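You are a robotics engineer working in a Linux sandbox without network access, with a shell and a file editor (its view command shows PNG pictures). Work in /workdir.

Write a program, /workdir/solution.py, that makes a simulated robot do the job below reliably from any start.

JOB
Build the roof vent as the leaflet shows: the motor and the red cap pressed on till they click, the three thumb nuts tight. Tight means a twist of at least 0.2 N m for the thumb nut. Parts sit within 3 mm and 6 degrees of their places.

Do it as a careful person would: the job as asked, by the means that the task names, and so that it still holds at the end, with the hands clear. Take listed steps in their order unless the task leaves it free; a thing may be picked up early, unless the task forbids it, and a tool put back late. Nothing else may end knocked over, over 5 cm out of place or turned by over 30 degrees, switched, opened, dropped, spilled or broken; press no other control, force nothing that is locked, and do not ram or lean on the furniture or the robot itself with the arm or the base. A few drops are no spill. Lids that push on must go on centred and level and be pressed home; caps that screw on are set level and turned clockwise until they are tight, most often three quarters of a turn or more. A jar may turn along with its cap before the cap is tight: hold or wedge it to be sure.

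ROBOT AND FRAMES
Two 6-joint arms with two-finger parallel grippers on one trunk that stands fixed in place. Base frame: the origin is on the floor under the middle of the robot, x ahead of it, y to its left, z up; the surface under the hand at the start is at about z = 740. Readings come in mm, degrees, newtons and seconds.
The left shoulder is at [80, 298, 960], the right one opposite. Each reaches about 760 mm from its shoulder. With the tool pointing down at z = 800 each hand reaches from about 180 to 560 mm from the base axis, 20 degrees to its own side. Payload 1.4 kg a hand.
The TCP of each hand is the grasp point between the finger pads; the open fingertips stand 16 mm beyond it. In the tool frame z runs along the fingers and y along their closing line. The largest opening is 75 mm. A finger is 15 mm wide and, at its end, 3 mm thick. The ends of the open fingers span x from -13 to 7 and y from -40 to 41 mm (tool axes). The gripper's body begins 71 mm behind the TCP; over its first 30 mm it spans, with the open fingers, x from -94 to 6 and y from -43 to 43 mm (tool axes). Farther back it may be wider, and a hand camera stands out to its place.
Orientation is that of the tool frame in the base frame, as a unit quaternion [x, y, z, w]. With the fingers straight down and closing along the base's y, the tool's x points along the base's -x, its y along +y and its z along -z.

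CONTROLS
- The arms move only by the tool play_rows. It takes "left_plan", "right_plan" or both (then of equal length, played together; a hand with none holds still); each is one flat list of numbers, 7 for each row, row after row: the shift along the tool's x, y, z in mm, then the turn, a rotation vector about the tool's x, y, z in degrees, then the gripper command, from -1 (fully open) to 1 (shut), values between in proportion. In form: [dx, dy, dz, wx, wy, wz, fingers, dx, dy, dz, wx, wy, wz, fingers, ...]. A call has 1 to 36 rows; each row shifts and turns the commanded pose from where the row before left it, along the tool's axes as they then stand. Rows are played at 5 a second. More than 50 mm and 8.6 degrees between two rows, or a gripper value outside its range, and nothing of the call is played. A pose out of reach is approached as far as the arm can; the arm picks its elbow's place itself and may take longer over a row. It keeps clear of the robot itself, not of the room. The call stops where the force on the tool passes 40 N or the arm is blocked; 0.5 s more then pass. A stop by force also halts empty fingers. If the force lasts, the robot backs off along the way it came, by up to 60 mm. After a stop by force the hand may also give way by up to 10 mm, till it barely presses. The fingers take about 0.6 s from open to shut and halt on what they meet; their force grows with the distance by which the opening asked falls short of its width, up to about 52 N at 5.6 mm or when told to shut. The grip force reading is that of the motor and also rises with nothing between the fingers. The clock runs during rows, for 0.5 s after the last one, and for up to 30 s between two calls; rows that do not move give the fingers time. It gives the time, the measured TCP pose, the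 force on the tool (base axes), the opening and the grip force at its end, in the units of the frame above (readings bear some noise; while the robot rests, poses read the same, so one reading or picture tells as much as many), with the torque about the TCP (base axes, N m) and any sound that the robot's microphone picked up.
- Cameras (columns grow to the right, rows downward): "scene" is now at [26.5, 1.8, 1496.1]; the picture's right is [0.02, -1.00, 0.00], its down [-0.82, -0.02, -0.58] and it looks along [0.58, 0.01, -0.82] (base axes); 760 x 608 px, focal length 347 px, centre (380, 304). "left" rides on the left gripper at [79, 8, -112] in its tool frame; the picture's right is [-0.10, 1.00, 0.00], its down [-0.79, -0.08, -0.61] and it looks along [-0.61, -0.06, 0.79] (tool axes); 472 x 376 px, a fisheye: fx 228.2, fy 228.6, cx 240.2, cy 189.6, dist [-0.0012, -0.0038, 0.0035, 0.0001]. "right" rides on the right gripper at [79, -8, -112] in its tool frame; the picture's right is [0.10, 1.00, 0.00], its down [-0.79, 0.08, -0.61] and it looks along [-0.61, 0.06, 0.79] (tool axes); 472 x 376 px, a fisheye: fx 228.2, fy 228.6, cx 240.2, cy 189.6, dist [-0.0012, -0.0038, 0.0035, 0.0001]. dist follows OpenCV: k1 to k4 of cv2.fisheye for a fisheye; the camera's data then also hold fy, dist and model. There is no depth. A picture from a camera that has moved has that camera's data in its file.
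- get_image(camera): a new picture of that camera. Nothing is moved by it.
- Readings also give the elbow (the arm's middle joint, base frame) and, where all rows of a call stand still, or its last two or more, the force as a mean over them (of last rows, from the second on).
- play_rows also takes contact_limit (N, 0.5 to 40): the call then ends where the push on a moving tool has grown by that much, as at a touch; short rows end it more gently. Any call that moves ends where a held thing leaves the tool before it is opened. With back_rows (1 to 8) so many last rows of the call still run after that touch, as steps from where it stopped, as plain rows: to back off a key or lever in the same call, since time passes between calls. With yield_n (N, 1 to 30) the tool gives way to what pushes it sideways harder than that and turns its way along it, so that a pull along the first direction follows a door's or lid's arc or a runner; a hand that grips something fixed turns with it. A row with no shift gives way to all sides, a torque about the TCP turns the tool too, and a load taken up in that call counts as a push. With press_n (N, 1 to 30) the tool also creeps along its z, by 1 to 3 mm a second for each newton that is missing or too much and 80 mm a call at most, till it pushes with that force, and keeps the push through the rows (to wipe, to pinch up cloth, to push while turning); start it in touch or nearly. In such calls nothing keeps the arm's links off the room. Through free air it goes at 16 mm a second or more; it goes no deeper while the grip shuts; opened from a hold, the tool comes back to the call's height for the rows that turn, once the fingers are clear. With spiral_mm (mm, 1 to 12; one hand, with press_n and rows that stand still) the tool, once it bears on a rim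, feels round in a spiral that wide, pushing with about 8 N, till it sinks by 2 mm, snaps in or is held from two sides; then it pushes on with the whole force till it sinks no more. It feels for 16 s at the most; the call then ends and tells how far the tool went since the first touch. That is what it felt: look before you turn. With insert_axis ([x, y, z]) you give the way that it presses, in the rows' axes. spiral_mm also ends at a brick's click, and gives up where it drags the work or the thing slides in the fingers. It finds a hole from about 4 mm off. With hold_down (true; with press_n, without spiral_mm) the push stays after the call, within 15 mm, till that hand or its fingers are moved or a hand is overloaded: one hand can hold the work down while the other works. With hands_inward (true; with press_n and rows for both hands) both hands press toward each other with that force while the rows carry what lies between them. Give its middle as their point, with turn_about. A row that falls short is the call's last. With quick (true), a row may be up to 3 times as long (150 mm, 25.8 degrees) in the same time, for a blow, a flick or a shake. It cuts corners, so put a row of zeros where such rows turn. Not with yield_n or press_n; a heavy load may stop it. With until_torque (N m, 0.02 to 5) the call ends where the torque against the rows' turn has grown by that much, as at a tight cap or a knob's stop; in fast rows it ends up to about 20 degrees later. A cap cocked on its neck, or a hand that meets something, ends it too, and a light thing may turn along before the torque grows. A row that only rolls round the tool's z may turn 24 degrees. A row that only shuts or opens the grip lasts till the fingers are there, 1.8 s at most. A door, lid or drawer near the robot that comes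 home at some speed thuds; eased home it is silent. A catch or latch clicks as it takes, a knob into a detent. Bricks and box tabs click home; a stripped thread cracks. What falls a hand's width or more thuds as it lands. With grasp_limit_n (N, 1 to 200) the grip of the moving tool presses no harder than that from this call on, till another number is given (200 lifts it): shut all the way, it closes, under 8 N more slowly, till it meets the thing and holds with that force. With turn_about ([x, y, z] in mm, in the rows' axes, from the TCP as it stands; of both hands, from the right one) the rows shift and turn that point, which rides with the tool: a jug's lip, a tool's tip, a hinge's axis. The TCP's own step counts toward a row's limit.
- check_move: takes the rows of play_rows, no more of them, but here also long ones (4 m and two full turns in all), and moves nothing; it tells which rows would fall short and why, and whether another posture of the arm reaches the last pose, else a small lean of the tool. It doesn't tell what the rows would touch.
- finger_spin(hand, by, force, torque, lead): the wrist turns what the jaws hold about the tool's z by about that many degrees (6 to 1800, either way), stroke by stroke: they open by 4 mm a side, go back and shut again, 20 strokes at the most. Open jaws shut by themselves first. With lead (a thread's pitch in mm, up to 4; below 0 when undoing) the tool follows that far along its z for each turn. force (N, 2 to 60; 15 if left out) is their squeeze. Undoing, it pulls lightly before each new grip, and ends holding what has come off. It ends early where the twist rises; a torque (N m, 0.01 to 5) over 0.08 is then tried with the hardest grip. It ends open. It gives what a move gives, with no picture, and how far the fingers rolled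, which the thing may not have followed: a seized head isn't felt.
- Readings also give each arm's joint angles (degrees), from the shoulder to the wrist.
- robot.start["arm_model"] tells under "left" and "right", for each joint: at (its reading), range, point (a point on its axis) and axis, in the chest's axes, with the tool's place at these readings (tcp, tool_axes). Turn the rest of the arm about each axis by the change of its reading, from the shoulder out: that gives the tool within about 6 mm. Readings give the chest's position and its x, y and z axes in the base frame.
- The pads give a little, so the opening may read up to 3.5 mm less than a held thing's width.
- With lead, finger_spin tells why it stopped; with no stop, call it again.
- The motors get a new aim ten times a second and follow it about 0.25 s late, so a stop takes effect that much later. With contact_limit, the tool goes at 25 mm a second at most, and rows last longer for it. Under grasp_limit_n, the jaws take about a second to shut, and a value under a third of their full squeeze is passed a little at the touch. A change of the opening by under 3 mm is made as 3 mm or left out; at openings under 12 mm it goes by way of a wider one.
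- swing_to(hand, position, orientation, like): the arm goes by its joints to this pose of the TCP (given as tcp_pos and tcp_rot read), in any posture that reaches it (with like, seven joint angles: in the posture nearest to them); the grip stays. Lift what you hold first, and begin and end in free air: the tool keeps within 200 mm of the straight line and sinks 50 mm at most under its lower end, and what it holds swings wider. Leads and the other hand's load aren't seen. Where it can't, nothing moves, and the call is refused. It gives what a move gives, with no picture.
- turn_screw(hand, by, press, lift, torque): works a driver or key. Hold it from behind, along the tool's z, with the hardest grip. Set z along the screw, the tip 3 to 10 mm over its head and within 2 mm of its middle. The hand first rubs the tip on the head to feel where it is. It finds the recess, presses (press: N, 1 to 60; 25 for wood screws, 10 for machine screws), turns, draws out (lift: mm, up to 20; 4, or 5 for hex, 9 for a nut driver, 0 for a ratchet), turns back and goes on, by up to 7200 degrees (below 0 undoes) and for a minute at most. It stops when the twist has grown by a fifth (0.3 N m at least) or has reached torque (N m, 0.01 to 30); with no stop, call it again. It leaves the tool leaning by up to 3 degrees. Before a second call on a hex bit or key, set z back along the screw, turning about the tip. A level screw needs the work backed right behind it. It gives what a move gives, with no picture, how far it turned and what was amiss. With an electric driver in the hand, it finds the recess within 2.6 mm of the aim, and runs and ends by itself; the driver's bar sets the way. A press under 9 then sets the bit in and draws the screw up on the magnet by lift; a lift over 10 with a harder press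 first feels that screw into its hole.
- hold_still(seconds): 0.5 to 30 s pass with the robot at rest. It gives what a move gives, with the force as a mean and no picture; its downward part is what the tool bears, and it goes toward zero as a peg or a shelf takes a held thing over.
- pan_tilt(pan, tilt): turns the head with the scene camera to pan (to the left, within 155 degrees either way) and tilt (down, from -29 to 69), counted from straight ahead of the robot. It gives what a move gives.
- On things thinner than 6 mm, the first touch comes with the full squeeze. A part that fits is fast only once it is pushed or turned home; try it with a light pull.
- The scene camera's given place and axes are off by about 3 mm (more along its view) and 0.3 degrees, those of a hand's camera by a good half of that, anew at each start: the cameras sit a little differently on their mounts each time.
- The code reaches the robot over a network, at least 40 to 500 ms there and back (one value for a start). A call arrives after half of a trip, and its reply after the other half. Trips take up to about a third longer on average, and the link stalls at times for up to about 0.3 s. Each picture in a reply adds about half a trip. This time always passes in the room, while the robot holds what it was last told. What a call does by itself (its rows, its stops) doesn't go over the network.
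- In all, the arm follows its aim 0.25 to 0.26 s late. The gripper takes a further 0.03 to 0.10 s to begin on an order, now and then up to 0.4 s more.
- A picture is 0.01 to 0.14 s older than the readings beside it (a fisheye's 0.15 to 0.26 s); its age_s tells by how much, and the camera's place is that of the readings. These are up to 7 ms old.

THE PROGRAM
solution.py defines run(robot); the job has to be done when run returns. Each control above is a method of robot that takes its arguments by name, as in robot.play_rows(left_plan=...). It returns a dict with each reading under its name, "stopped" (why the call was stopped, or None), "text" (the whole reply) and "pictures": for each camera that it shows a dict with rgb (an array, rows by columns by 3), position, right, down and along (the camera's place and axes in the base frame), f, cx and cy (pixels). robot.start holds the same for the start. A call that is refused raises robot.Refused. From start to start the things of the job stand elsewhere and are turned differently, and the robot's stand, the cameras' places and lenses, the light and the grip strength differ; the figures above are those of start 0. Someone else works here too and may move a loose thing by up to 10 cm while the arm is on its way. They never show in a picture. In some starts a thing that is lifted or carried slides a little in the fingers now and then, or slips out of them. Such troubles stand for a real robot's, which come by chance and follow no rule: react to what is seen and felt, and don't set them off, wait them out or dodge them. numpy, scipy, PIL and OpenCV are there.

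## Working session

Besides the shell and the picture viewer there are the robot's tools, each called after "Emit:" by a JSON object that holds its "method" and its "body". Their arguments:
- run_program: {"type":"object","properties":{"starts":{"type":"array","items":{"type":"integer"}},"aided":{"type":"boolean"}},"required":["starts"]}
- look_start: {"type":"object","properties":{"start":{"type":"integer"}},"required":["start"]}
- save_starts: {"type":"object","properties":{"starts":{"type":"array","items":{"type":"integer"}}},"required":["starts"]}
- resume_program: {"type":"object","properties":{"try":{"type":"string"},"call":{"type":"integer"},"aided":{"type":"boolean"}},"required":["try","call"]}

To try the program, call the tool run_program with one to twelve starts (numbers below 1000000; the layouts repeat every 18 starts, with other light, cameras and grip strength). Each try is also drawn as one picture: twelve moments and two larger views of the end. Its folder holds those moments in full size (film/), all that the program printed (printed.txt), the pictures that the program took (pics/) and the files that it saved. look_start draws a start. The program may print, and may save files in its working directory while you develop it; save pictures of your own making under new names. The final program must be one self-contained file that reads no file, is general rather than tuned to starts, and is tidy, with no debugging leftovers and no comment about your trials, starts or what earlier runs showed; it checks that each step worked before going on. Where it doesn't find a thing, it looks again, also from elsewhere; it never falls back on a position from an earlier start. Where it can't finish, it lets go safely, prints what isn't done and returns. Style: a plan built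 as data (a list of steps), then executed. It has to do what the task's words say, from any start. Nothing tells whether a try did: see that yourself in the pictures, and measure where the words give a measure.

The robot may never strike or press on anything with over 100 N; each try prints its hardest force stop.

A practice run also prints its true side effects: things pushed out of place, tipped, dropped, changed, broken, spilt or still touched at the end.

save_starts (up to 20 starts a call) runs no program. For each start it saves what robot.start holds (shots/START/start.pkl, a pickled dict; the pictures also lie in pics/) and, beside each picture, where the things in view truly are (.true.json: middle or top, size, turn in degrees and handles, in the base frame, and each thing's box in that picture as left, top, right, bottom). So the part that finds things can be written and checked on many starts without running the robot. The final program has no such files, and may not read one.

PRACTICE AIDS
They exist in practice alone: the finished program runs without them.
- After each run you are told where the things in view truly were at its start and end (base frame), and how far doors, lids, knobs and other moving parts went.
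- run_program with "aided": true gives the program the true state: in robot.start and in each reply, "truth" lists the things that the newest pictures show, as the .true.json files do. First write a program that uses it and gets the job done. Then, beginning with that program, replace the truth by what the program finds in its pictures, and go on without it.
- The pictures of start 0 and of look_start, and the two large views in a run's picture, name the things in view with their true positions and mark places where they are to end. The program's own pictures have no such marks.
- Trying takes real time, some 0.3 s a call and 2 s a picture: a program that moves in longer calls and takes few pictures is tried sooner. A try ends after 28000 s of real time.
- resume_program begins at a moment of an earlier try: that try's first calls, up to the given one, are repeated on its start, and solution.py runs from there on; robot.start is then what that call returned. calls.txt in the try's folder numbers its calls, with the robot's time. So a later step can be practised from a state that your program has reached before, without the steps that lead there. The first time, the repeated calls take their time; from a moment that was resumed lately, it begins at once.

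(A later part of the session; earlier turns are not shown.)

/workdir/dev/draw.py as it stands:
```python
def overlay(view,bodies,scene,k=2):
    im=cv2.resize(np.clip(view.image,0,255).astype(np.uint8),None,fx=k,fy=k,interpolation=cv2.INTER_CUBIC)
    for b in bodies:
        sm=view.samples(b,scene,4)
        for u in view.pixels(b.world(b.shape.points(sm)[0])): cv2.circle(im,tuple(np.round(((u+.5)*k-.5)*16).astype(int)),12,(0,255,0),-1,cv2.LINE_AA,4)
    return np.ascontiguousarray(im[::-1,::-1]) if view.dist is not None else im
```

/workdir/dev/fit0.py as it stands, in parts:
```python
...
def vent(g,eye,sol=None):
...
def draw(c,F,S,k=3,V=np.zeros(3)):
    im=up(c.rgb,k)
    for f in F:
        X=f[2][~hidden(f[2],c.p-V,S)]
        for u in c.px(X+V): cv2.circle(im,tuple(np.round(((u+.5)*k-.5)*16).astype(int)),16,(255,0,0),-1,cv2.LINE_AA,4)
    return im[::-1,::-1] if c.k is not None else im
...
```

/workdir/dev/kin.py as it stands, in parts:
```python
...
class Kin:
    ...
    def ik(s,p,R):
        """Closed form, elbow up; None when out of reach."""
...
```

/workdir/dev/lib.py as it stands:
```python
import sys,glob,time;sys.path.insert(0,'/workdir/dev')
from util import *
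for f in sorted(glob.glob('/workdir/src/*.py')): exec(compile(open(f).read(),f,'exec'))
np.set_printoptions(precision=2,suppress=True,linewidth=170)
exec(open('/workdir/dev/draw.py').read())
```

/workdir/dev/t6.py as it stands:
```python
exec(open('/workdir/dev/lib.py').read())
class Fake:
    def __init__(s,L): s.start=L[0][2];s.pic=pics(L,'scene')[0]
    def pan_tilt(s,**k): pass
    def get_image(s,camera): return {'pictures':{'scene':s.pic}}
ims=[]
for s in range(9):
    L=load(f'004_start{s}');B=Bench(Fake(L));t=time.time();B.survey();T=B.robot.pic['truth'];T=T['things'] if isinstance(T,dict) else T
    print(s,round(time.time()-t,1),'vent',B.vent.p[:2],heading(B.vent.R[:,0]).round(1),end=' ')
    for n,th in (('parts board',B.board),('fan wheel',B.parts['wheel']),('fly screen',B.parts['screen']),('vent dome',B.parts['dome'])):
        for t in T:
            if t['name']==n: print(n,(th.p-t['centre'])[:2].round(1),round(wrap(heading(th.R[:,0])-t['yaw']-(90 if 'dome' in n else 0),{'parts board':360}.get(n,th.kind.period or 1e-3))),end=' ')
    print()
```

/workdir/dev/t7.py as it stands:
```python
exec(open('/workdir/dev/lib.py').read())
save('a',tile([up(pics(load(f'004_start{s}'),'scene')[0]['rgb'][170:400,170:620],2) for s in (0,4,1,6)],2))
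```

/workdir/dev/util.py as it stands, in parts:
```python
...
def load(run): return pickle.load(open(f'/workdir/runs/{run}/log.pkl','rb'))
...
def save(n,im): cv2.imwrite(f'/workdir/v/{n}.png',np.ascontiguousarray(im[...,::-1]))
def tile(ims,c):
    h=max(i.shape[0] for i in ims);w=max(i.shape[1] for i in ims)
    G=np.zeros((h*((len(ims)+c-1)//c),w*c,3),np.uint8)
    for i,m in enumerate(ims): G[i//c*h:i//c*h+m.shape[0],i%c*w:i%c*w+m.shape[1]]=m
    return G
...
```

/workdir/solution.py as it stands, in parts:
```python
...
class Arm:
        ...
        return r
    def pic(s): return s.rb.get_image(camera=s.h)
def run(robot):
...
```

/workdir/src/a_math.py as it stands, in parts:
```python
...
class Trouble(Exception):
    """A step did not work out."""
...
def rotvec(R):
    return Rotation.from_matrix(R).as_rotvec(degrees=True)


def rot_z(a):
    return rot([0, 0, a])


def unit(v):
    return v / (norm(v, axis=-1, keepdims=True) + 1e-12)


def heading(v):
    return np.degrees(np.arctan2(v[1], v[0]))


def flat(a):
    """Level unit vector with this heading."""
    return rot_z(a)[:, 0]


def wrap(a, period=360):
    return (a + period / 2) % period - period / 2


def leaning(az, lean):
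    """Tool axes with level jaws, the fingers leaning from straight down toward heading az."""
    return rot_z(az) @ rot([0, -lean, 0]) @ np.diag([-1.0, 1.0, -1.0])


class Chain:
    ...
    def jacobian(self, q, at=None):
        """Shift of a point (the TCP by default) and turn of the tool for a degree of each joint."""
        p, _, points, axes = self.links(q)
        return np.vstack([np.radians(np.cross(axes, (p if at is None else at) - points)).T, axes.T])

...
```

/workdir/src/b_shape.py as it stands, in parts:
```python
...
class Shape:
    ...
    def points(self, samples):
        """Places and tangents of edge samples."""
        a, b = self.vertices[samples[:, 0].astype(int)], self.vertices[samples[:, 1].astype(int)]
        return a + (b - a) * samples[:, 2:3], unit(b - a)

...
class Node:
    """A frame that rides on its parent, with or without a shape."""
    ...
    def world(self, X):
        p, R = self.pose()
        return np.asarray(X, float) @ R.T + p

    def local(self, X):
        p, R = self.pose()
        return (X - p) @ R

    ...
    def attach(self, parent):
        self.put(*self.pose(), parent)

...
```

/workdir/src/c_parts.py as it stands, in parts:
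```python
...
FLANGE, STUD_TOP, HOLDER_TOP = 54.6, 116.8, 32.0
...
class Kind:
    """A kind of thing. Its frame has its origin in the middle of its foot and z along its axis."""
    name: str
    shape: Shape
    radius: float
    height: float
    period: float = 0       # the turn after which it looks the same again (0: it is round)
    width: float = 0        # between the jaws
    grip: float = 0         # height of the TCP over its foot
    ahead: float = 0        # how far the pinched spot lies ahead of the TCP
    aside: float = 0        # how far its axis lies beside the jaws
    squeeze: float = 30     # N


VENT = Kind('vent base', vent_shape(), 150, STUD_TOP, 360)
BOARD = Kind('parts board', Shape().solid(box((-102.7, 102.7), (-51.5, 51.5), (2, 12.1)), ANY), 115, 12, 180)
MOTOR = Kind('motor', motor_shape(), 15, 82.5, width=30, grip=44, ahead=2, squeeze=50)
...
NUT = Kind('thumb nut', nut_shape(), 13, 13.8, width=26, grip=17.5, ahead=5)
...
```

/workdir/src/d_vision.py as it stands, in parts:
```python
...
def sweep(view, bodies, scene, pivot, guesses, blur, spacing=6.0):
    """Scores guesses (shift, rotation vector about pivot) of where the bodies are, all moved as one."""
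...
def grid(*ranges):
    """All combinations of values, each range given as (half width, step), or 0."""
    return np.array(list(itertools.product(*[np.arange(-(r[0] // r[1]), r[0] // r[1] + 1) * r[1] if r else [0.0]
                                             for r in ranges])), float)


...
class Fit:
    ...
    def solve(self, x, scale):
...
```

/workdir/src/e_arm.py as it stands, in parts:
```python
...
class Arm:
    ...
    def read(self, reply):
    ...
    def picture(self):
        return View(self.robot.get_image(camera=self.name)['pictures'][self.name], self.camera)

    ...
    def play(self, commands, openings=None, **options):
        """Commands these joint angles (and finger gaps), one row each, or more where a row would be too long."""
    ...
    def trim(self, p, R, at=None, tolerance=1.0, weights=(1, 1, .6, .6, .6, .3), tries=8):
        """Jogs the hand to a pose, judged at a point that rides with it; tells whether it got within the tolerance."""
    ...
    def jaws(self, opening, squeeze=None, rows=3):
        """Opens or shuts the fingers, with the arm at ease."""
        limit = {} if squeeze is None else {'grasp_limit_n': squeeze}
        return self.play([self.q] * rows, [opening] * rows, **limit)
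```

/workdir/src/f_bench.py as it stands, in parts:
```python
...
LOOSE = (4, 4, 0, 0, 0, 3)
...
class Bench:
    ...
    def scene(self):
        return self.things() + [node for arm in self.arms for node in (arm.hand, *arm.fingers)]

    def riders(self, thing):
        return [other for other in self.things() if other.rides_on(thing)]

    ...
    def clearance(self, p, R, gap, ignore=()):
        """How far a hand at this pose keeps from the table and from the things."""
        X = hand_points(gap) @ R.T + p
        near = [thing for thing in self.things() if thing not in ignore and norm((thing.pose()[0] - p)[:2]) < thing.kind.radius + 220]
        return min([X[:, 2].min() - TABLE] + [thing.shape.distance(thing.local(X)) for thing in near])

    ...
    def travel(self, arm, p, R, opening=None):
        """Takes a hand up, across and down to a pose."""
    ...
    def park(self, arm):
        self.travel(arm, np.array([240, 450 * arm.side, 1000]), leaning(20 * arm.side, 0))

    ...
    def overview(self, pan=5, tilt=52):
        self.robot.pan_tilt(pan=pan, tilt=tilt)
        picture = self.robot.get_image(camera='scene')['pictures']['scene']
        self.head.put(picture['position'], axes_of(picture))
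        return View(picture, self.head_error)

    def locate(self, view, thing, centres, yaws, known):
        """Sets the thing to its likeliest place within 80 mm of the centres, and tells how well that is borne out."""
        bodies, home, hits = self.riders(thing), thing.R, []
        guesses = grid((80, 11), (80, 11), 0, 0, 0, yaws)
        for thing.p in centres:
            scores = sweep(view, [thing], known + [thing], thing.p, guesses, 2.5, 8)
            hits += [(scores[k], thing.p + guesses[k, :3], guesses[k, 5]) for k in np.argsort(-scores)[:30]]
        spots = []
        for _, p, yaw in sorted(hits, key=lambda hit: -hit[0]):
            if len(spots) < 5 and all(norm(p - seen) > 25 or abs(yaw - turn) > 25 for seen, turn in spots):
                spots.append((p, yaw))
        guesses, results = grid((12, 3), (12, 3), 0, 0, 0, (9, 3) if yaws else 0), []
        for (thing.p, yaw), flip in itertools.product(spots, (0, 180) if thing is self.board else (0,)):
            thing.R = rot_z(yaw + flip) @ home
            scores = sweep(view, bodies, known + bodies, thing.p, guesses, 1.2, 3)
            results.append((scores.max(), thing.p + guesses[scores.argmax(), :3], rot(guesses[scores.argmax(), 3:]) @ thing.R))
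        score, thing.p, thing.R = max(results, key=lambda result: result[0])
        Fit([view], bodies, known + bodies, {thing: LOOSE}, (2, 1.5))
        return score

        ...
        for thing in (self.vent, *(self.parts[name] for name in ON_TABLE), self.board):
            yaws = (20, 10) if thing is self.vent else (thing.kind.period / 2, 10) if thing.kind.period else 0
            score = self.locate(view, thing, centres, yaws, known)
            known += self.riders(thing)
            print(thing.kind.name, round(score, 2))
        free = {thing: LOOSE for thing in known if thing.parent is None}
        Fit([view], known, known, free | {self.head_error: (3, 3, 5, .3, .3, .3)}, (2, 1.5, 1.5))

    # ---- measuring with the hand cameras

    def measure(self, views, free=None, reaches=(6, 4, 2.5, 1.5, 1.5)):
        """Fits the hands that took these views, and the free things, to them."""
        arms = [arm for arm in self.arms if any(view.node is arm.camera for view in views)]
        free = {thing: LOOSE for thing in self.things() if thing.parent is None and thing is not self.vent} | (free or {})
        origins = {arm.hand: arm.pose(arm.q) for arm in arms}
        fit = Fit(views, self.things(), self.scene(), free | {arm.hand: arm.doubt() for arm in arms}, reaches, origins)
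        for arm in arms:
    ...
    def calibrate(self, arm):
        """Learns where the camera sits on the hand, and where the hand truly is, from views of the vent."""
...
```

View /workdir/v/a.png

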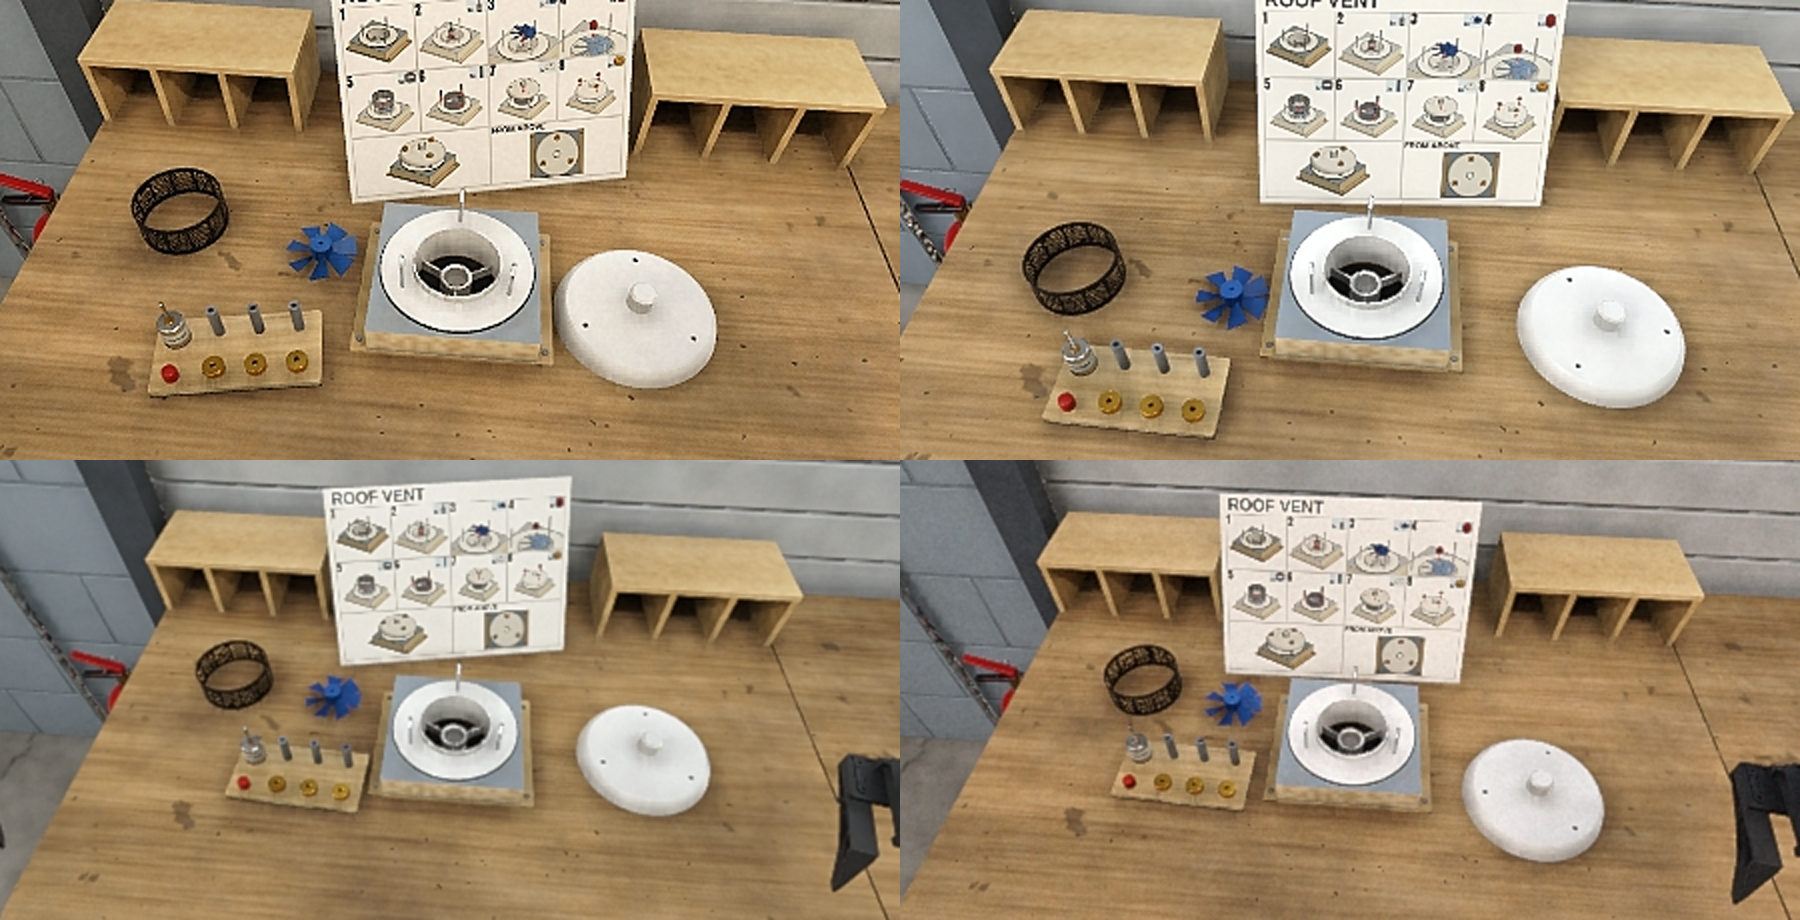

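```bash
cd /workdir && python - <<'E'
s=open('src/f_bench.py').read()
a=s.index('    def locate(');b=s.index('    # ---- measuring with')
s=s[:a]+'''    def rank(self, view, thing, starts, reach, step, blur):
        """Tries the thing round each start (place, yaw); gives the best (score, place, yaw) of each, best first."""
        bodies, shifts, hits = self.riders(thing) or [thing], grid((reach, step), (reach, step), 0, 0, 0, 0), []
        fixed = [] if thing is self.vent else [self.vent]
        for p, yaw in starts:
            thing.p, thing.R = p, rot_z(yaw)
            scores = sweep(view, bodies, bodies, p, shifts, blur, 2 * blur)
            for other in fixed:
                scores[abs(other.local(p + shifts[:, :3])[:, :2]).max(1) < 110] = -1
            hits.append((scores.max(), p + shifts[scores.argmax(), :3], yaw))
        return sorted(hits, key=lambda hit: -hit[0])

    def locate(self, view, thing, centres):
        """Sets the thing to its likeliest place within 80 mm of the centres, and tells how well that is borne out.

        The board looks much like the table, so it is found by way of a nut that stands on it.
        """
        period = thing.kind.period or 1
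        if thing is self.board:
            spots = [nut.p * [1, 1, 0] for nut in self.riders(thing) if nut.kind is NUT]
            seeds = self.rank(view, Node(NUT.shape), [(c + BOARD.height * UP, 0) for c in centres], 80, 5, 1.5)[:2]
            starts = [(p - BOARD.height * UP - rot_z(yaw) @ spot, yaw) for _, p, _ in seeds for spot in spots for yaw in range(0, 360, 8)]
        else:
            yaws = (-16, 0, 16) if period < 60 and thing.kind.period else (0,)
            seeds = self.rank(view, thing, itertools.product(centres, yaws), 80, 8, 2.5)[:3]
            starts = [(p, yaw) for _, p, _ in seeds for yaw in np.arange(-(period // 2), period / 2, 4)]
        best = self.rank(view, thing, starts, 8, 2.5, 1.5)[:3]
        score, thing.p, yaw = self.rank(view, thing, [(p, yaw + turn) for _, p, yaw in best for turn in (-4, -2, 0, 2, 4)], 6, 1.5, 1)[0]
        thing.R = rot_z(yaw)
        Fit([view], self.riders(thing), self.riders(thing), {thing: LOOSE}, (2, 1.5))
        return score

    def survey(self):
        """Finds everything on the table, and how the head camera sits."""
        view, things = self.overview(), [thing for thing in self.things() if thing.parent is None]
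        for thing in things:
            score = self.locate(view, thing, grid((160, 160), (480, 160), 0) + [590, 0, TABLE])
            print(thing.kind.name, round(score, 2))
        Fit([view], self.things(), self.things(), dict.fromkeys(things, LOOSE) | {self.head_error: (3, 3, 5, .3, .3, .3)}, (2, 1.5, 1.5))

'''+s[b:]
open('src/f_bench.py','w').write(s)
s=open('src/c_parts.py').read()
s=s.replace("150, STUD_TOP, 360)","150, STUD_TOP, 48)").replace("115, 12, 180)","115, 12, 360)").replace("the turn after which it looks the same again (0: it is round)","the range of turns in which it is looked for (0: it is round)")
open('src/c_parts.py','w').write(s)
E
python dev/t6.py | tr '\n' ' ' | sed 's/vent base/\nvent base/g'
```

```text
vent base 0.72 parts board 0.53 fan wheel 0.76 fly screen 0.96 dome 0.76 0 11.6 vent [584.57   7.46] -0.1 parts board [5.5 8.2] 0 fan wheel [6.  7.2] 1 fly screen [7.2 9.5] 0 vent dome [4.5 8. ] 0  
vent base 0.66 parts board 0.35 fan wheel 0.66 fly screen 0.87 dome 0.66 1 8.6 vent [584.04  -0.18] -0.1 parts board [5.7 0.5] 0 fan wheel [ 4.8 -0.9] 2 fly screen [6.1 0.6] 0 vent dome [2.7 0.4] 0  
vent base 0.65 parts board 0.48 fan wheel 0.78 fly screen 0.95 dome 0.78 2 7.4 vent [579.07   1.59] -0.1 parts board [1.1 2.8] 0 fan wheel [0.6 1.8] 2 fly screen [1.2 2.6] 0 vent dome [-1.7  1.1] 0  
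vent base 0.67 parts board 0.37 fan wheel 0.69 fly screen 0.89 dome 0.67 3 8.9 vent [586.54  -3.51] -0.2 parts board [ 8.4 -3.1] -1 fan wheel [ 7.7 -3.4] 1 fly screen [ 7.9 -3. ] 0 vent dome [ 4.9 -3.7] 0  
vent base 0.71 parts board 0.49 fan wheel 0.76 fly screen 0.95 dome 0.73 4 10.2 vent [574.15  -5.27] -0.1 parts board [-5.3 -4.1] 0 fan wheel [-5.3 -5.1] 1 fly screen [-5.  -4.4] 0 vent dome [-7.  -5.2] 0  
vent base 0.69 parts board 0.41 fan wheel 0.67 fly screen 0.9 dome 0.69 5 9.4 vent [577.1   -5.24] -0.5 parts board [-0.3 -4. ] 0 fan wheel [-1.5 -6.7] 2 fly screen [ 0.7 -6.2] 0 vent dome [-4.8 -4.6] 0  
vent base 0.62 parts board 0.38 fan wheel 0.66 fly screen 0.9 dome 0.69 6 10.3 vent [578.73   4.77] 0.2 fan wheel [-1.2  4.4] 2 fly screen [-0.8  5.1] 0 vent dome [-1.2  4.6] 1  
vent base 0.74 parts board 0.5 fan wheel 0.75 fly screen 0.93 dome 0.76 7 7.5 vent [579.8    1.59] -0.2 parts board [1.5 3.3] 0 fan wheel [0.7 1.5] 2 fly screen [2.7 2.6] 0 vent dome [-2.4  1.9] -1  
vent base 0.75 parts board 0.46 fan wheel 0.72 fly screen 0.93 dome 0.76 8 7.5 vent [582.87  -2.55] 0.2 parts board [ 2.5 -1.7] 0 fan wheel [ 3.1 -2.1] 2 fly screen [ 2.7 -1.5] 0 vent dome [ 4.1 -2.9] 0  
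```

```bash
cd /workdir && cat > src/g_skills.py <<'E'
# ---------------------------------------------------------------- handling the parts

IN_HAND = (2.5, .8, 2.5, 1.5, 4, 1.5)


@dataclass
class Grip:
    """How a hand stands to an upright part: its heading and lean, and to which side the part's axis lies."""
    az: float
    lean: float
    side: int = 1

    def pose(self, kind, foot):
        offset = kind.grip * UP - kind.ahead * flat(self.az) - self.side * kind.aside * flat(self.az + 90)
        return foot + offset, leaning(self.az, self.lean)


def upright(axis):
    """The least turn that sets this axis upright."""
    return rot(unit(np.cross(axis, UP)) * np.degrees(np.arccos(np.clip(axis[2], -1, 1))))


class Fitter(Bench):
    """Picks parts up and brings them to their seats."""

    def merit(self, arm, part, foot, grip, rise, gap):
        """How well a grip suits a part whose foot is at this place, and up to rise above it."""
        p, R = grip.pose(part.kind, foot)
        qs = [arm.solve(p + height * UP, R) for height in (0, rise)]
        room = min(map(arm.chain.room, qs))
        if room < 3:
            return -99
        clear = self.clearance(p, R, gap, [part])
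        return min(room, 12) + 3 * min(clear, 4) + .5 * min(clear, 14) - .06 * abs(qs[0][4] - 90)

    def choose_grips(self, arm, part, seat, rise):
        """The grips at the part's place and at its seat, which share one lean."""
        kind, options = part.kind, []
        for lean, side in itertools.product(range(20, 70, 5), (1, -1) if kind.aside else (1,)):
            ends = []
            for foot, height, gap in ((part.pose()[0], 40, kind.width + 22), (seat, rise, kind.width + 12)):
                natural = heading(foot - arm.chain.points[0])
                grips = [Grip(natural + turn, lean, side) for turn in range(-48, 49, 12)]
                ends.append([(self.merit(arm, part, foot, grip, height, gap), grip) for grip in grips])
            if kind is DOME:
                turn = heading(self.vent.R[:, 0]) - heading(part.pose()[1][:, 0])
                natural = heading(seat - arm.chain.points[0])
                pairs = [(a, (self.merit(arm, part, seat, grip, rise, kind.width + 12), grip)) for a in ends[0]
                         for grip in [Grip(natural + wrap(a[1].az + turn - natural, 120), lean)]]
            else:
                pairs = [[max(end, key=lambda option: option[0]) for end in ends]]
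            options += [(min(a[0], b[0]) + .3 * max(a[0], b[0]) - .12 * abs(lean - 35), a[1], b[1]) for a, b in pairs]
        score, at_place, at_seat = max(options, key=lambda option: option[0])
        if score < -20:
            raise Trouble(f'no grip reaches both the {kind.name} and its seat')
        return at_place, at_seat

    def pick(self, arm, part, grip):
        kind = part.kind
        free = {part: (.7, .7, .3, .5, .5, 0)} if part.parent is self.board else {}
        p, R = grip.pose(kind, part.pose()[0])
        self.travel(arm, p + 40 * UP - 12 * flat(grip.az), R, 75)
        self.measure([arm.picture()], free, (9, 6, 4, 2.5, 1.5, 1.5))
        p, R = grip.pose(kind, part.pose()[0])
        arm.go(p + 3 * UP, R, opening=kind.width + 26)
        self.measure([arm.picture()], free)
        arm.trim(*grip.pose(kind, part.pose()[0]), tolerance=1.5)
        arm.jaws(0, kind.squeeze, 7)
        if not kind.width - 4.5 < arm.gap < kind.width + 2.5:
            raise Trouble(f'the jaws missed the {kind.name}')
        part.attach(arm.hand)
        arm.held = part
        arm.go(arm.hand.p + 25 * UP, arm.hand.R, 8)

    def watch(self, arm, target, az):
        """Brings the other hand's camera to look at a spot from the side of a hand with this heading."""
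        watcher, options = self.other(arm), []
        for turn, lean in itertools.product((60, 75, 90, 105), (45, 55)):
            R = leaning(az + turn * arm.side, lean)
            p = target - 130 * flat(az + turn * arm.side) + 95 * UP
            options.append((min(watcher.room(p, R), 10) - .1 * abs(turn - 90), p, R))
        self.travel(watcher, *max(options, key=lambda option: option[0])[1:], 75)

    def bringing(self, arm, foot, spin=0):
        """The hand's pose that has the held part upright with its foot at this place, turned by spin."""
        p, R = arm.held.pose()
        turn = rot_z(spin) @ upright(R[:, 2])
        return foot + turn @ (arm.hand.p - p), turn @ arm.hand.R

    def sight(self, arm):
        """Measures the held part against the vent with both hands' cameras."""
        return self.measure([arm.picture(), self.other(arm).picture()], {arm.held: IN_HAND})


E
cat > dev/hook.py <<'E'
import pickle,time,os,traceback
np.set_printoptions(precision=2,suppress=True,linewidth=170)
_dbg=open('debug.txt','w');_S={'n':0,'m':0,'t':0,'B':None}
def dbg(*a): print(f"[{_S['n']}]",*a,file=_dbg,flush=True)
class Spy:
    def __init__(s,r): s.r=r;s.start=r.start;s.Refused=r.Refused;s.log=[]
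    def __getattr__(s,name):
        def f(**k):
            try: r=getattr(s.r,name)(**k)
            except s.Refused as e: dbg('REFUSED',name,e);raise
            _S['n']+=1;_S['t']=r.get('t',_S['t']);s.last=r
            s.log.append((_S['n'],name,k,{a:b for a,b in r.items() if a not in('pictures','text')}))
            ex=[l for l in r['text'].split('\n') if not l.startswith(('t:','left','right','chest','head'))] if name!='get_image' else []
            if r['stopped'] or ex: dbg('!!',r['stopped'],ex)
            return r
        return f
def nodes_of(B): return B.scene()+[a.camera for a in B.arms]+[B.head,B.head_error]
def state(B):
    N=nodes_of(B);ix=lambda n:None if n is None else N.index(n)
    return dict(n=_S['n'],nodes=[(n.p,n.R,ix(n.parent)) for n in N],arms=[{k:(ix(v) if k=='held' else v) for k,v in a.__dict__.items() if k not in('robot','chain','hand','fingers','camera')} for a in B.arms],
      extra={k:v for k,v in B.__dict__.items() if isinstance(v,(int,float,str,np.ndarray,set))})
def setstate(B,S):
    N=nodes_of(B)
    for n,(p,R,k) in zip(N,S['nodes']): n.p,n.R,n.parent=p,R,None if k is None else N[k]
    for a,d in zip(B.arms,S['arms']):
        a.__dict__.update(d);a.held=None if d['held'] is None else N[d['held']]
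    B.__dict__.update(S['extra'])
def snap(B,name,**more):
    pickle.dump({**state(B),'more':more},open(f'snap_{name}.pkl','wb'));dbg('SNAP',name,'t',_S['t'])
def restore(cls,robot,run,name):
    S=pickle.load(open(f'/workdir/runs/{run}/snap_{name}.pkl','rb'))
    real=robot.start;robot.start=pickle.load(open('/workdir/shots/0/start.pkl','rb'));B=cls(robot);robot.start=real
    setstate(B,S);_S['n']=S['n'];_S['B']=B;return B,S['more']
def nm(B,n): return next((k for k,v in B.parts.items() if v is n),n.kind.name if n.kind else '?')
def wrap_(cls,name):
    def d(f):
        o=getattr(cls,name);setattr(cls,name,lambda s,*a,**k:f(o,s,*a,**k))
    return d
@wrap_(Bench,'measure')
def _(o,B,views,free=None,*a,**k):
    b4=[(x.hand.p.copy(),x.hand.R) for x in B.arms];f4={n:(n.p.copy(),n.R) for n in (free or {})};st=state(B)
    f=o(B,views,free,*a,**k);_S['m']+=1
    dbg(f"M{_S['m']}",*[f"{x.name[0]}{(x.hand.p-p).round(1)}{rotvec(x.hand.R@R.T).round(1)}" for x,(p,R) in zip(B.arms,b4) if any(v.node is x.camera for v in views)],
        *[f"{nm(B,n)}{(n.p-p).round(1)}{rotvec(n.R@R.T).round(1)} {f.share.get(n,0):.2f}/{f.count.get(n,0)}" for n,(p,R) in f4.items()],f'vent {f.share[B.vent]:.2f}/{f.count[B.vent]}')
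    cv2.imwrite(f"m{_S['m']:03d}.jpg",np.hstack([overlay(v,B.things(),B.scene())[200:,110:830] for v in views])[...,::-1],[1,88])
    N=nodes_of(B);pickle.dump(dict(before=st,after=state(B),views=[(N.index(v.node),v.image.clip(0,255).astype(np.uint8),v.f,v.centre,v.dist) for v in views],free={N.index(n):s for n,s in (free or {}).items()}),open(f"m{_S['m']:03d}.pkl",'wb'))
    return f
@wrap_(Arm,'move')
def _(o,A,w,*a,**k):
    q0=A.q;r=o(A,w,*a,**k);dbg('move',A.name[0],'to',A.pose(w[-1])[0].round(0),'err',(A.hand.p-A.pose(w[-1])[0]).round(1),'dq',(w[-1]-q0).round(0),'eq',(A.q-w[-1]).round(1),'F',A.force.round(0),'gap',A.gap);return r
@wrap_(Arm,'pulse')
def _(o,A,c,*a,**k):
    q0=A.q;r=o(A,c,*a,**k);dbg('  pulse',c.round(2),(A.q-q0).round(2));return r
@wrap_(Arm,'trim')
def _(o,A,p,R,at=None,*a,**k):
    l=A.hand.local(A.hand.p if at is None else at);n=_S['n'];r=o(A,p,R,at,*a,**k);dbg('trim',r,_S['n']-n,(A.hand.world(l)-p-R@l).round(1),rotvec(A.hand.R@R.T).round(1));return r
@wrap_(Arm,'jaws')
def _(o,A,*a,**k):
    r=o(A,*a,**k);dbg('jaws',a,'gap',A.gap,'grip',r[A.name+'_grip_force'],'F',A.force.round(0));return r
@wrap_(Fitter,'choose_grips')
def _(o,B,*a,**k):
    r=o(B,*a,**k);dbg('grips',[(round(g.az),g.lean,g.side) for g in r]);return r
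def guarded(f):
    def run(robot):
        R=Spy(robot);t=time.time()
        try: f(R)
        except Exception: dbg(traceback.format_exc());print(traceback.format_exc()[-400:])
        dbg('END robot t',_S['t'],'real',round(time.time()-t),'cpu',round(time.process_time()));pickle.dump(R.log,open('calls.pkl','wb'))
    return run
E
cat > dev/mk.sh <<'E'
#!/bin/bash
cd /workdir; cat src/*.py dev/draw.py dev/hook.py $1 > solution.py; python -c "exec(open('/workdir/solution.py').read())" && rm -f debug.txt
E
chmod +x dev/mk.sh
cat > dev/x1.py <<'E'
@guarded
def run(robot):
    B=Fitter(robot);L,R=B.arms
    for a in B.arms: B.park(a)
    B.survey()
    B.calibrate(R);B.park(R);B.calibrate(L);snap(B,'cal')
    m=B.parts['motor'];seat=B.vent.world([0,0,8])
    g0,g1=B.choose_grips(L,m,seat,40)
    B.pick(L,m,g0);snap(B,'picked')
    mouth=B.vent.world([0,0,HOLDER_TOP])
    B.watch(L,mouth+30*UP,g1.az)
    B.travel(L,*B.bringing(L,mouth+25*UP,g1.az-g0.az))
    B.sight(L)
    L.go(*B.bringing(L,mouth+6*UP))
    for i in range(2):
        L.trim(*B.bringing(L,mouth+3*UP),m.pose()[0],.8)
        B.sight(L);dbg('off',B.vent.local(m.pose()[0]),m.pose()[1][:,2])
    snap(B,'over')
E
dev/mk.sh dev/x1.py
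```

```text
(no output)
```

Emit:
{"method": "run_program", "body": {"starts": [0]}}

```text
start 0: the program ran to its end; ended at 106 s after 48 calls; force stops 0; side effects: vent motor is still touched; picture: runs/008_start0/film.png
truly, at the start (base frame, mm): fan wheel middle [627.0, 190.0, 752.0], turned -73.0 degrees; fly screen middle [667.0, 397.0, 764.0], turned -61.0 degrees; vent dome middle [559.0, -236.0, 768.0], turned -93.0 degrees; spacer sleeve middle [479.0, 293.0, 777.0], turned -80.0 degrees; spacer sleeve middle [488.0, 244.0, 777.0], turned -80.0 degrees; spacer sleeve middle [496.0, 195.0, 777.0], turned -80.0 degrees; fan motor middle [467.0, 344.0, 786.0], turned -80.0 degrees; shaft cap middle [411.0, 334.0, 761.0], turned -80.0 degrees; thumb nut middle [424.0, 284.0, 759.0], turned -80.0 degrees; thumb nut middle [432.0, 235.0, 759.0], turned -80.0 degrees; thumb nut middle [441.0, 185.0, 759.0], turned -80.0 degrees; parts board middle [456.0, 264.0, 752.0], turned -80.0 degrees
truly, at the end (base frame, mm): fan wheel middle [627.0, 190.0, 752.0], turned -73.0 degrees; fly screen middle [667.0, 397.0, 764.0], turned -61.0 degrees; vent dome middle [559.0, -236.0, 768.0], turned -93.0 degrees; spacer sleeve middle [479.0, 293.0, 777.0], turned -80.0 degrees; spacer sleeve middle [487.0, 244.0, 777.0], turned -80.0 degrees; spacer sleeve middle [496.0, 195.0, 777.0], turned -80.0 degrees; fan motor middle [576.0, 2.0, 816.0], turned -117.0 degrees; shaft cap middle [411.0, 334.0, 761.0], turned -80.0 degrees; thumb nut middle [423.0, 284.0, 759.0], turned -80.0 degrees; thumb nut middle [432.0, 234.0, 759.0], turned -80.0 degrees; thumb nut middle [441.0, 185.0, 759.0], turned -80.0 degrees; leaflet middle [864.0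, -22.0, 873.0], turned -77.0 degrees; parts board middle [455.0, 264.0, 752.0], turned -80.0 degrees
vent base 0.72
parts board 0.54
fan wheel 0.76
fly screen 0.96
dome 0.77
```

```bash
cd /workdir && cat runs/008_start0/debug.txt; tail -3 runs/008_start0/calls.txt; cat > dev/sh.py <<'E'
import sys,cv2,numpy as np
sys.path.insert(0,'/workdir/dev');from util import *
run=sys.argv[1];k=float(sys.argv[2]);ims=[]
for i in sys.argv[3:]:
    im=cv2.imread(f'/workdir/runs/{run}/m{int(i):03d}.jpg')[...,::-1]
    for j in range(0,im.shape[1],720): ims.append(cv2.putText(up(im[:,j:j+720],k),i,(5,25),0,.8,(255,255,0),2))
save('a',tile(ims,int(1950//(720*k))))
E
python dev/sh.py 008_start0 .85 7 8 9 11
```

```text
[1] move l to [ 240.  450. 1000.] err [ 1.5  0.3 -2.1] dq [-42.   1.   0.  -1.   1. -22.] eq [ 0.3  0.6 -0.1 -0.1  0.2  0. ] F [1. 0. 0.] gap 75.0
[2] move r to [ 240. -450. 1000.] err [-0.1  1.3 -1.5] dq [-85. -24.  32.  -7.   0. -64.] eq [ 0.2 -0.4  0.8 -0.6 -0.   0. ] F [-2.  0. -1.] gap 75.0
[5] move r to [524. -28. 930.] err [0.2 0.3 1.3] dq [ 67.  38. -31. -41.   0.  17.] eq [ 0.  -0.4  0.5 -0.6 -0.  -0. ] F [ 0. -1. -0.] gap 75.0
[6] M1 r[ 9.2  0.5 -3.8][0.6 2.  0.6] vent 0.91/439
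[7] move r to [530. -88. 905.] err [-2.9  0.8 -6.8] dq [-14. -11.  29. -25. -33. -28.] eq [ 0.3  0.5  0.4 -0.1  0.4  0.3] F [ 0. -0. -1.] gap 75.0
[8] M2 r[-1.5  2.   0.3][ 0.1 -0.1  0.2] vent 0.90/419
[9] move r to [525.   2. 905.] err [0.5 0.8 0. ] dq [ 21.   8. -15.   8.  54.  56.] eq [-0.   0.2 -0.3  0.1 -0.3 -0. ] F [0. 1. 0.] gap 75.0
[10] M3 r[ 0.4  0.4 -1.3][-0.3  0.2  0.3] vent 0.87/421
[11] move r to [ 240. -450. 1000.] err [-0.9  1.2  0.2] dq [-77. -36.  18.  58. -22. -44.] eq [-0.1 -0.5  0.4 -0.1 -0.3 -0. ] F [-1.  1.  1.] gap 75.0
[12] move l to [524.  42. 930.] err [0.4 0.7 0.5] dq [ 65.  35. -27. -43.  -1.  16.] eq [-0.1  0.1 -0.4  0.4 -0.1  0.1] F [ 2. -1.  0.] gap 75.0
[13] M4 l[3.  8.1 1.4][-2.4  0.9 -1.9] vent 0.94/451
[14] move l to [530. 103. 905.] err [-1.  -0.  -6.8] dq [-12.  -8.  24. -23. -30. -29.] eq [ 0.1  0.8 -0.   0.1  0.2  0. ] F [ 1. -1. -1.] gap 75.0
[15] M5 l[0.  0.1 0.5][ 0.1 -0.1 -0.1] vent 0.89/414
[16] move l to [525.  13. 905.] err [ 0.5  0.7 -1.1] dq [ 21.   8. -15.   8.  54.  56.] eq [-0.1  0.1  0.  -0.1  0.  -0.2] F [-1.  0. -0.] gap 75.0
[17] M6 l[ 0.6 -0.7 -1.5][ 0.   0.2 -0.1] vent 0.92/458
[17] SNAP cal t 54.1
[17] grips [(7, 35, 1), (-29, 35, 1)]
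[18] move l to [457. 352. 828.] err [-2.8  0.4 -4.8] dq [-43. -20.  47. -21. -21. -23.] eq [0.  0.6 0.1 0.2 0.3 0.1] F [ 0. -1. -0.] gap 75.0
[19] M7 l[-0.  -0.9  0. ][-0.5 -0.2  0.1] motor[-0.1  0.1  0.1][-0.1  0.1  0. ] 0.74/59 vent 0.80/120
[20] move l to [471. 351. 791.] err [ 0.4 -1.6 -0.3] dq [ 0.  8. -1. -7.  0. -0.] eq [ 0.1  0.1 -0.3  0.3 -0.2  0.1] F [ 1. -0.  0.] gap 56.1
[21] M8 l[ 0.5 -0.4  0.3][-0.1 -0.2 -0.1] motor[ 0.1 -0.2  0.1][0. 0. 0.] 0.67/66 vent 0.76/108
[22]   pulse [0.   0.35 0.   0.   0.82 0.  ] [ 0.02  0.93  0.06 -0.06  1.    0.08]
[23]   pulse [ 0.   -0.47  0.   -0.25  0.    0.37] [ 0.01 -1.03 -0.04 -0.13 -0.11  0.41]
[24]   pulse [ 0.    0.52  0.    0.    0.   -0.17] [ 0.02  1.36 -0.01 -0.02  0.09 -0.13]
[25]   pulse [ 0.  -0.8  0.   0.   0.   0. ] [ 0.01 -1.39  0.07 -0.13 -0.01 -0.  ]
[26]   pulse [0.   0.56 0.   0.   0.   0.  ] [-0.01  1.14  0.    0.06  0.15  0.08]
[27]   pulse [ 0.   -0.61  0.    0.    0.    0.37] [-0.06 -0.98 -0.04  0.08 -0.08  0.56]
[28]   pulse [0.   0.37 0.   0.   0.   0.14] [-0.05  0.59  0.08 -0.17 -0.14 -0.01]
[28] trim True 7 [-0.8  0.2 -1.3] [-0.   0.4  1.1]
[29] jaws (0, 50, 7) gap 31.1 grip 52.0 F [-0.  1.  1.]
[30] move l to [470. 352. 812.] err [-7.3 -1.2 -8.1] dq [-0. -4. -1.  5. -0. -0.] eq [0.1 0.8 0.3 0.8 0.1 0.1] F [ 0.  0. -2.] gap 31.1
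[30] SNAP picked t 77.4
[31] move r to [ 521. -106.  897.] err [-2.  -0.2 -4. ] dq [ 54.  28.  -5. -58. -30. -17.] eq [0.1 0.3 0.2 0.1 0.3 0.3] F [-0.  1. -0.] gap 75.0
[32] move l to [583.  10. 840.] err [ -6.5   3.3 -10.6] dq [ 36.  37. -73.  34.  -1.  -1.] eq [-0.1  0.5  0.7  0.8 -0.4  0.3] F [-2.  1. -2.] gap 31.1
[34] M9 l[0.9 0.1 0.1][0.4 0.  0. ] r[ 0.7 -0.5  1.4][-0.  -0.2 -0.1] motor[0.4 0.6 0.5][-0.2  5.  -0. ] 0.73/94 vent 0.88/840
[35] move l to [579.  11. 821.] err [-3.2  1.8 -3. ] dq [  0.  -6.  16. -17.   0.   0.] eq [-0.   0.2 -0.2  1.1 -0.1 -0. ] F [ 0. -0.  1.] gap 31.1
[36]   pulse [ 0.    0.    0.   -0.91  0.   -0.12] [ 0.03  0.03 -0.1  -0.28  0.1  -0.05]
[37]   pulse [ 0.    0.24  0.   -0.77  0.    0.  ] [-0.09  0.22  0.11 -0.47 -0.09  0.06]
[38]   pulse [ 0.    0.    0.   -0.43  0.    0.31] [ 0.01  0.    0.   -0.02  0.02  0.38]
[39]   pulse [ 0.    0.    0.   -0.42  0.    0.  ] [ 0.02  0.1  -0.25  0.02  0.04 -0.02]
[40]   pulse [ 0.    0.    0.   -0.18  0.    0.  ] [ 0.04  0.01  0.   -0.   -0.02 -0.08]
[41]   pulse [ 0.    0.    0.   -0.19  0.   -0.25] [-0.02 -0.    0.04 -0.06 -0.1  -0.25]
[42]   pulse [ 0.    0.    0.   -0.18  0.   -0.12] [ 0.02 -0.05  0.12 -0.13  0.07 -0.25]
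[43]   pulse [ 0.    0.    0.   -0.17  0.    0.14] [ 0.   -0.    0.03 -0.18  0.04  0.34]
[43] trim True 8 [-0.1 -0.  -0.4] [0.  0.3 0.1]
[45] M10 l[0.5 1.2 0.1][ 0.1  0.1 -0. ] r[0.1 0.1 0.1][ 0. -0.  0.] motor[-0.2  0.2 -0. ][-0.3 -1.2  0. ] 0.70/74 vent 0.75/712
[45] off [ 0.6   1.4  34.78] [-0.01  0.    1.  ]
[46]   pulse [ 0.    0.    0.    0.   -0.38  0.1 ] [ 0.    0.1  -0.15  0.18 -0.41  0.03]
[46] trim True 1 [-0.3  0.2 -0.6] [-0.5 -0.5 -0.2]
[48] M11 l[0.1 0.1 0.2][ 0. -0.  0.] r[0.1 0.1 0.1][ 0. -0.  0.] motor[-0.1  0.3  0.1][-0.2 -0.5  0. ] 0.71/75 vent 0.75/707
[48] off [-0.02  0.44 34.57] [-0.02  0.01  1.  ]
[48] SNAP over t 104.8
[48] END robot t 104.8 real 148 cpu 18
46 104.8 s play_rows
47 105.1 s get_image
48 105.5 s get_image
```

View /workdir/v/a.png

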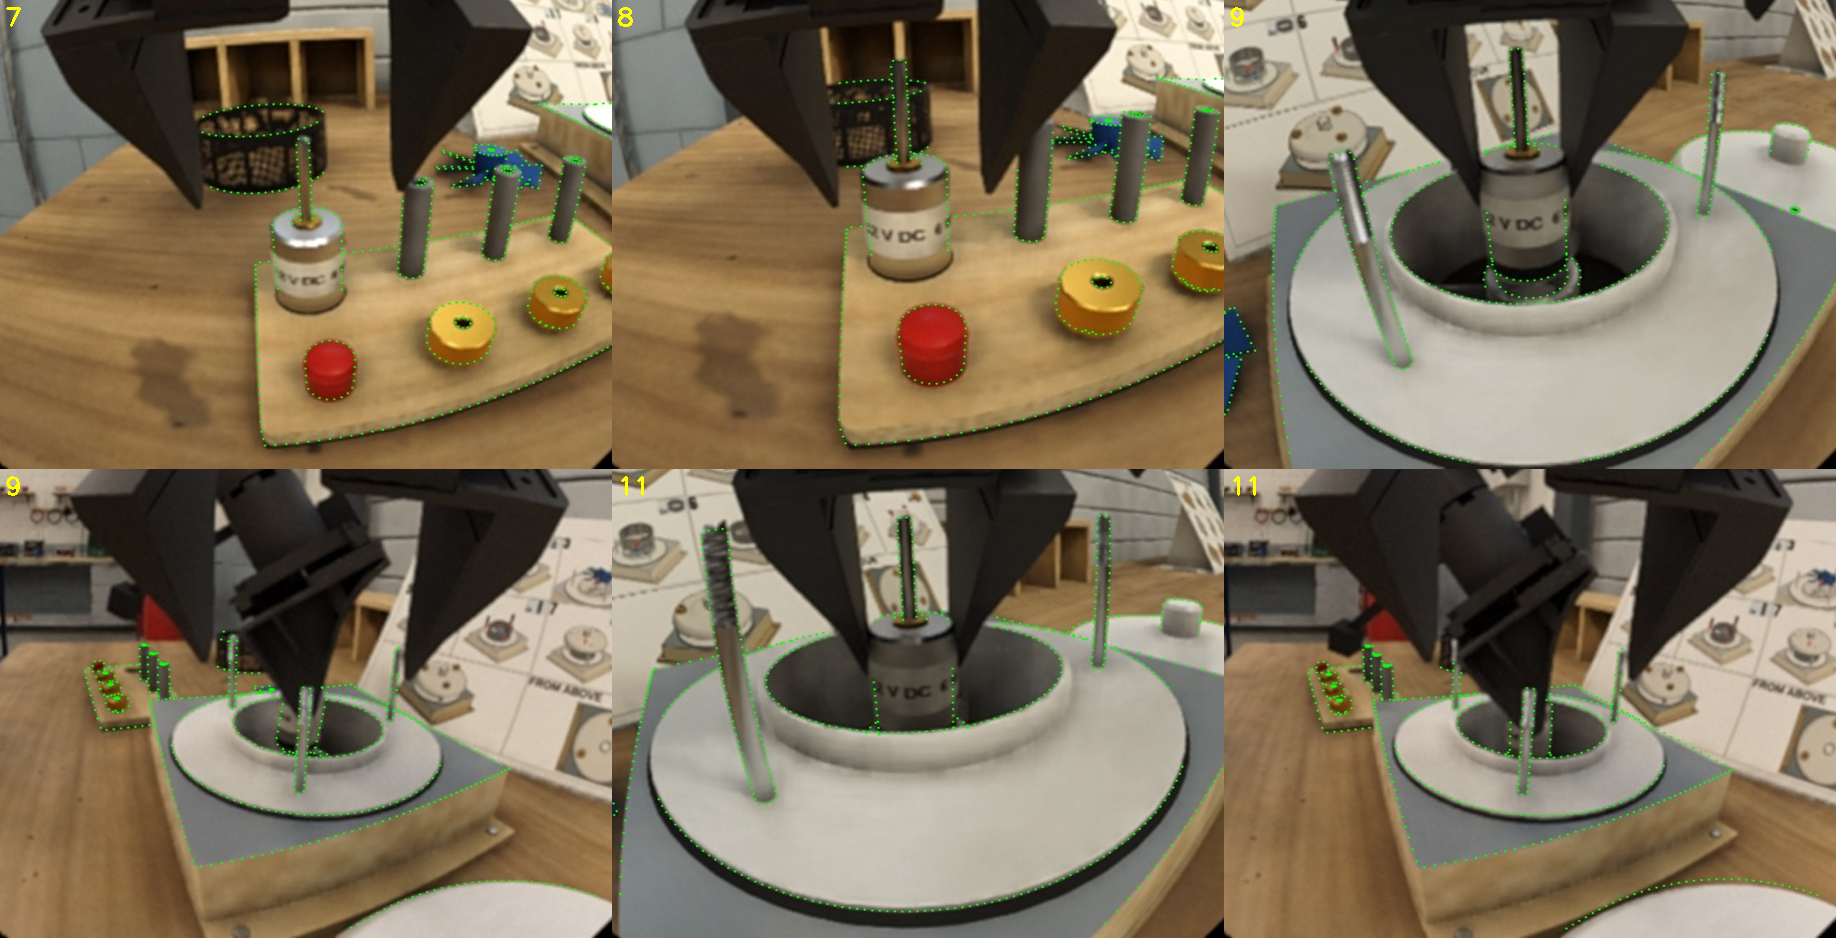

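```bash
cd /workdir && cat > dev/x2.py <<'E'
@guarded
def run(robot):
    B,_=restore(Fitter,robot,'008_start0','over');L,R=B.arms;m=B.parts['motor']
    def show(t): 
        tau=np.vstack([L.chain.jacobian(L.q)[:3]*(57.3/1000),L.chain.jacobian(L.q)[3:]]).T@np.r_[L.force,L.torque]
        dbg(t,'foot',B.vent.local(m.pose()[0]),'ax',m.pose()[1][:,2],'F',L.force,'T',L.torque,'tau',tau,'lag',L.chain.ik(*L.aim)-L.q)
    show('start')
    r=L.play([L.q]*3,press_n=12,spiral_mm=5,insert_axis=(L.hand.R.T@-UP).tolist());show('spiral');dbg(r['t'])
    B.sight(L);show('seen')
    r=robot.hold_still(seconds=1);L.read(r);show('still')
    snap(B,'sp')
E
dev/mk.sh dev/x2.py
```

```text
(no output)
```

Emit:
{"method": "resume_program", "body": {"try": "008_start0", "call": 48}}

```text
start 0: the program ran to its end; ended at 116 s after 4 calls; force stops 0; side effects: vent motor is still touched; picture: runs/009_start0/film.png
truly, at the start (base frame, mm): fan wheel middle [627.0, 190.0, 752.0], turned -73.0 degrees; fly screen middle [667.0, 397.0, 764.0], turned -61.0 degrees; vent dome middle [559.0, -236.0, 768.0], turned -93.0 degrees; spacer sleeve middle [479.0, 293.0, 777.0], turned -80.0 degrees; spacer sleeve middle [488.0, 244.0, 777.0], turned -80.0 degrees; spacer sleeve middle [496.0, 195.0, 777.0], turned -80.0 degrees; fan motor middle [467.0, 344.0, 786.0], turned -80.0 degrees; shaft cap middle [411.0, 334.0, 761.0], turned -80.0 degrees; thumb nut middle [424.0, 284.0, 759.0], turned -80.0 degrees; thumb nut middle [432.0, 235.0, 759.0], turned -80.0 degrees; thumb nut middle [441.0, 185.0, 759.0], turned -80.0 degrees; parts board middle [456.0, 264.0, 752.0], turned -80.0 degrees
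truly, at the end (base frame, mm): fan wheel middle [627.0, 190.0, 752.0], turned -73.0 degrees; fly screen middle [667.0, 397.0, 764.0], turned -61.0 degrees; vent dome middle [559.0, -236.0, 768.0], turned -93.0 degrees; spacer sleeve middle [487.0, 244.0, 777.0], turned -80.0 degrees; spacer sleeve middle [496.0, 195.0, 777.0], turned -80.0 degrees; fan motor middle [580.0, 0.0, 797.0], turned -117.0 degrees; shaft cap middle [411.0, 334.0, 761.0], turned -80.0 degrees; thumb nut middle [423.0, 284.0, 759.0], turned -80.0 degrees; thumb nut middle [432.0, 234.0, 759.0], turned -80.0 degrees; thumb nut middle [441.0, 185.0, 759.0], turned -80.0 degrees; leaflet middle [864.0, -22.0, 873.0], turned -77.0 degrees; parts board middle [455.0, 264.0, 752.0], turned -80.0 degrees
```

```bash
cd /workdir && cat $(ls -d runs/* | tail -1)/debug.txt
```

```text
[48] start foot [-0.02  0.44 34.57] ax [-0.02  0.01  1.  ] F [-2.   1.4 -2. ] T [ 0.   -0.02 -0.01] tau [-0.11  1.48  1.41  0.74  0.03 -0.03] lag [-0.   -0.1   0.15 -0.18  0.03  0.07]
[49] !! stopped in row 3 (left hand): it sank and bears again, or is held from two sides; the commanded pose is now the measured one ['the left tool went since the first touch: [3.1, -1.7, -6.1]', 'stopped in row 3 (left hand): it sank and bears again, or is held from two sides; the commanded pose is now the measured one']
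[49] spiral foot [ 4.13 -2.24 14.82] ax [-0.03  0.01  1.  ] F [-1.9  0.4  3.6] T [0.05 0.   0.02] tau [ 0.35 -1.77 -0.71 -0.02 -0.04  0.01] lag [-0. -0.  0. -0. -0. -0.]
[49] 112.8
[51] M1 l[-0.2  0.3  0.3][ 0.   0.1 -0. ] r[0.1 0.1 0. ][ 0. -0. -0.] motor[ 2.   0.  -1.5][ 0.1  2.3 -0.2] 0.85/60 vent 0.64/581
[51] seen foot [ 1.65 -0.7  14.91] ax [ 0.01 -0.    1.  ] F [-1.9  0.4  3.6] T [0.05 0.   0.02] tau [ 0.35 -1.77 -0.71 -0.02 -0.04  0.01] lag [-0. -0.  0. -0. -0. -0.]
[52] still foot [ 1.54 -0.73 15.2 ] ax [ 0.01 -0.    1.  ] F [-1.7  0.6  1.6] T [ 0.04 -0.02  0.  ] tau [ 0.2  -0.64 -0.04  0.18 -0.01 -0.02] lag [-0.01  0.05 -0.03 -0.03 -0.   -0.  ]
[52] SNAP sp t 116.2
[52] END robot t 116.2 real 18 cpu 1
```

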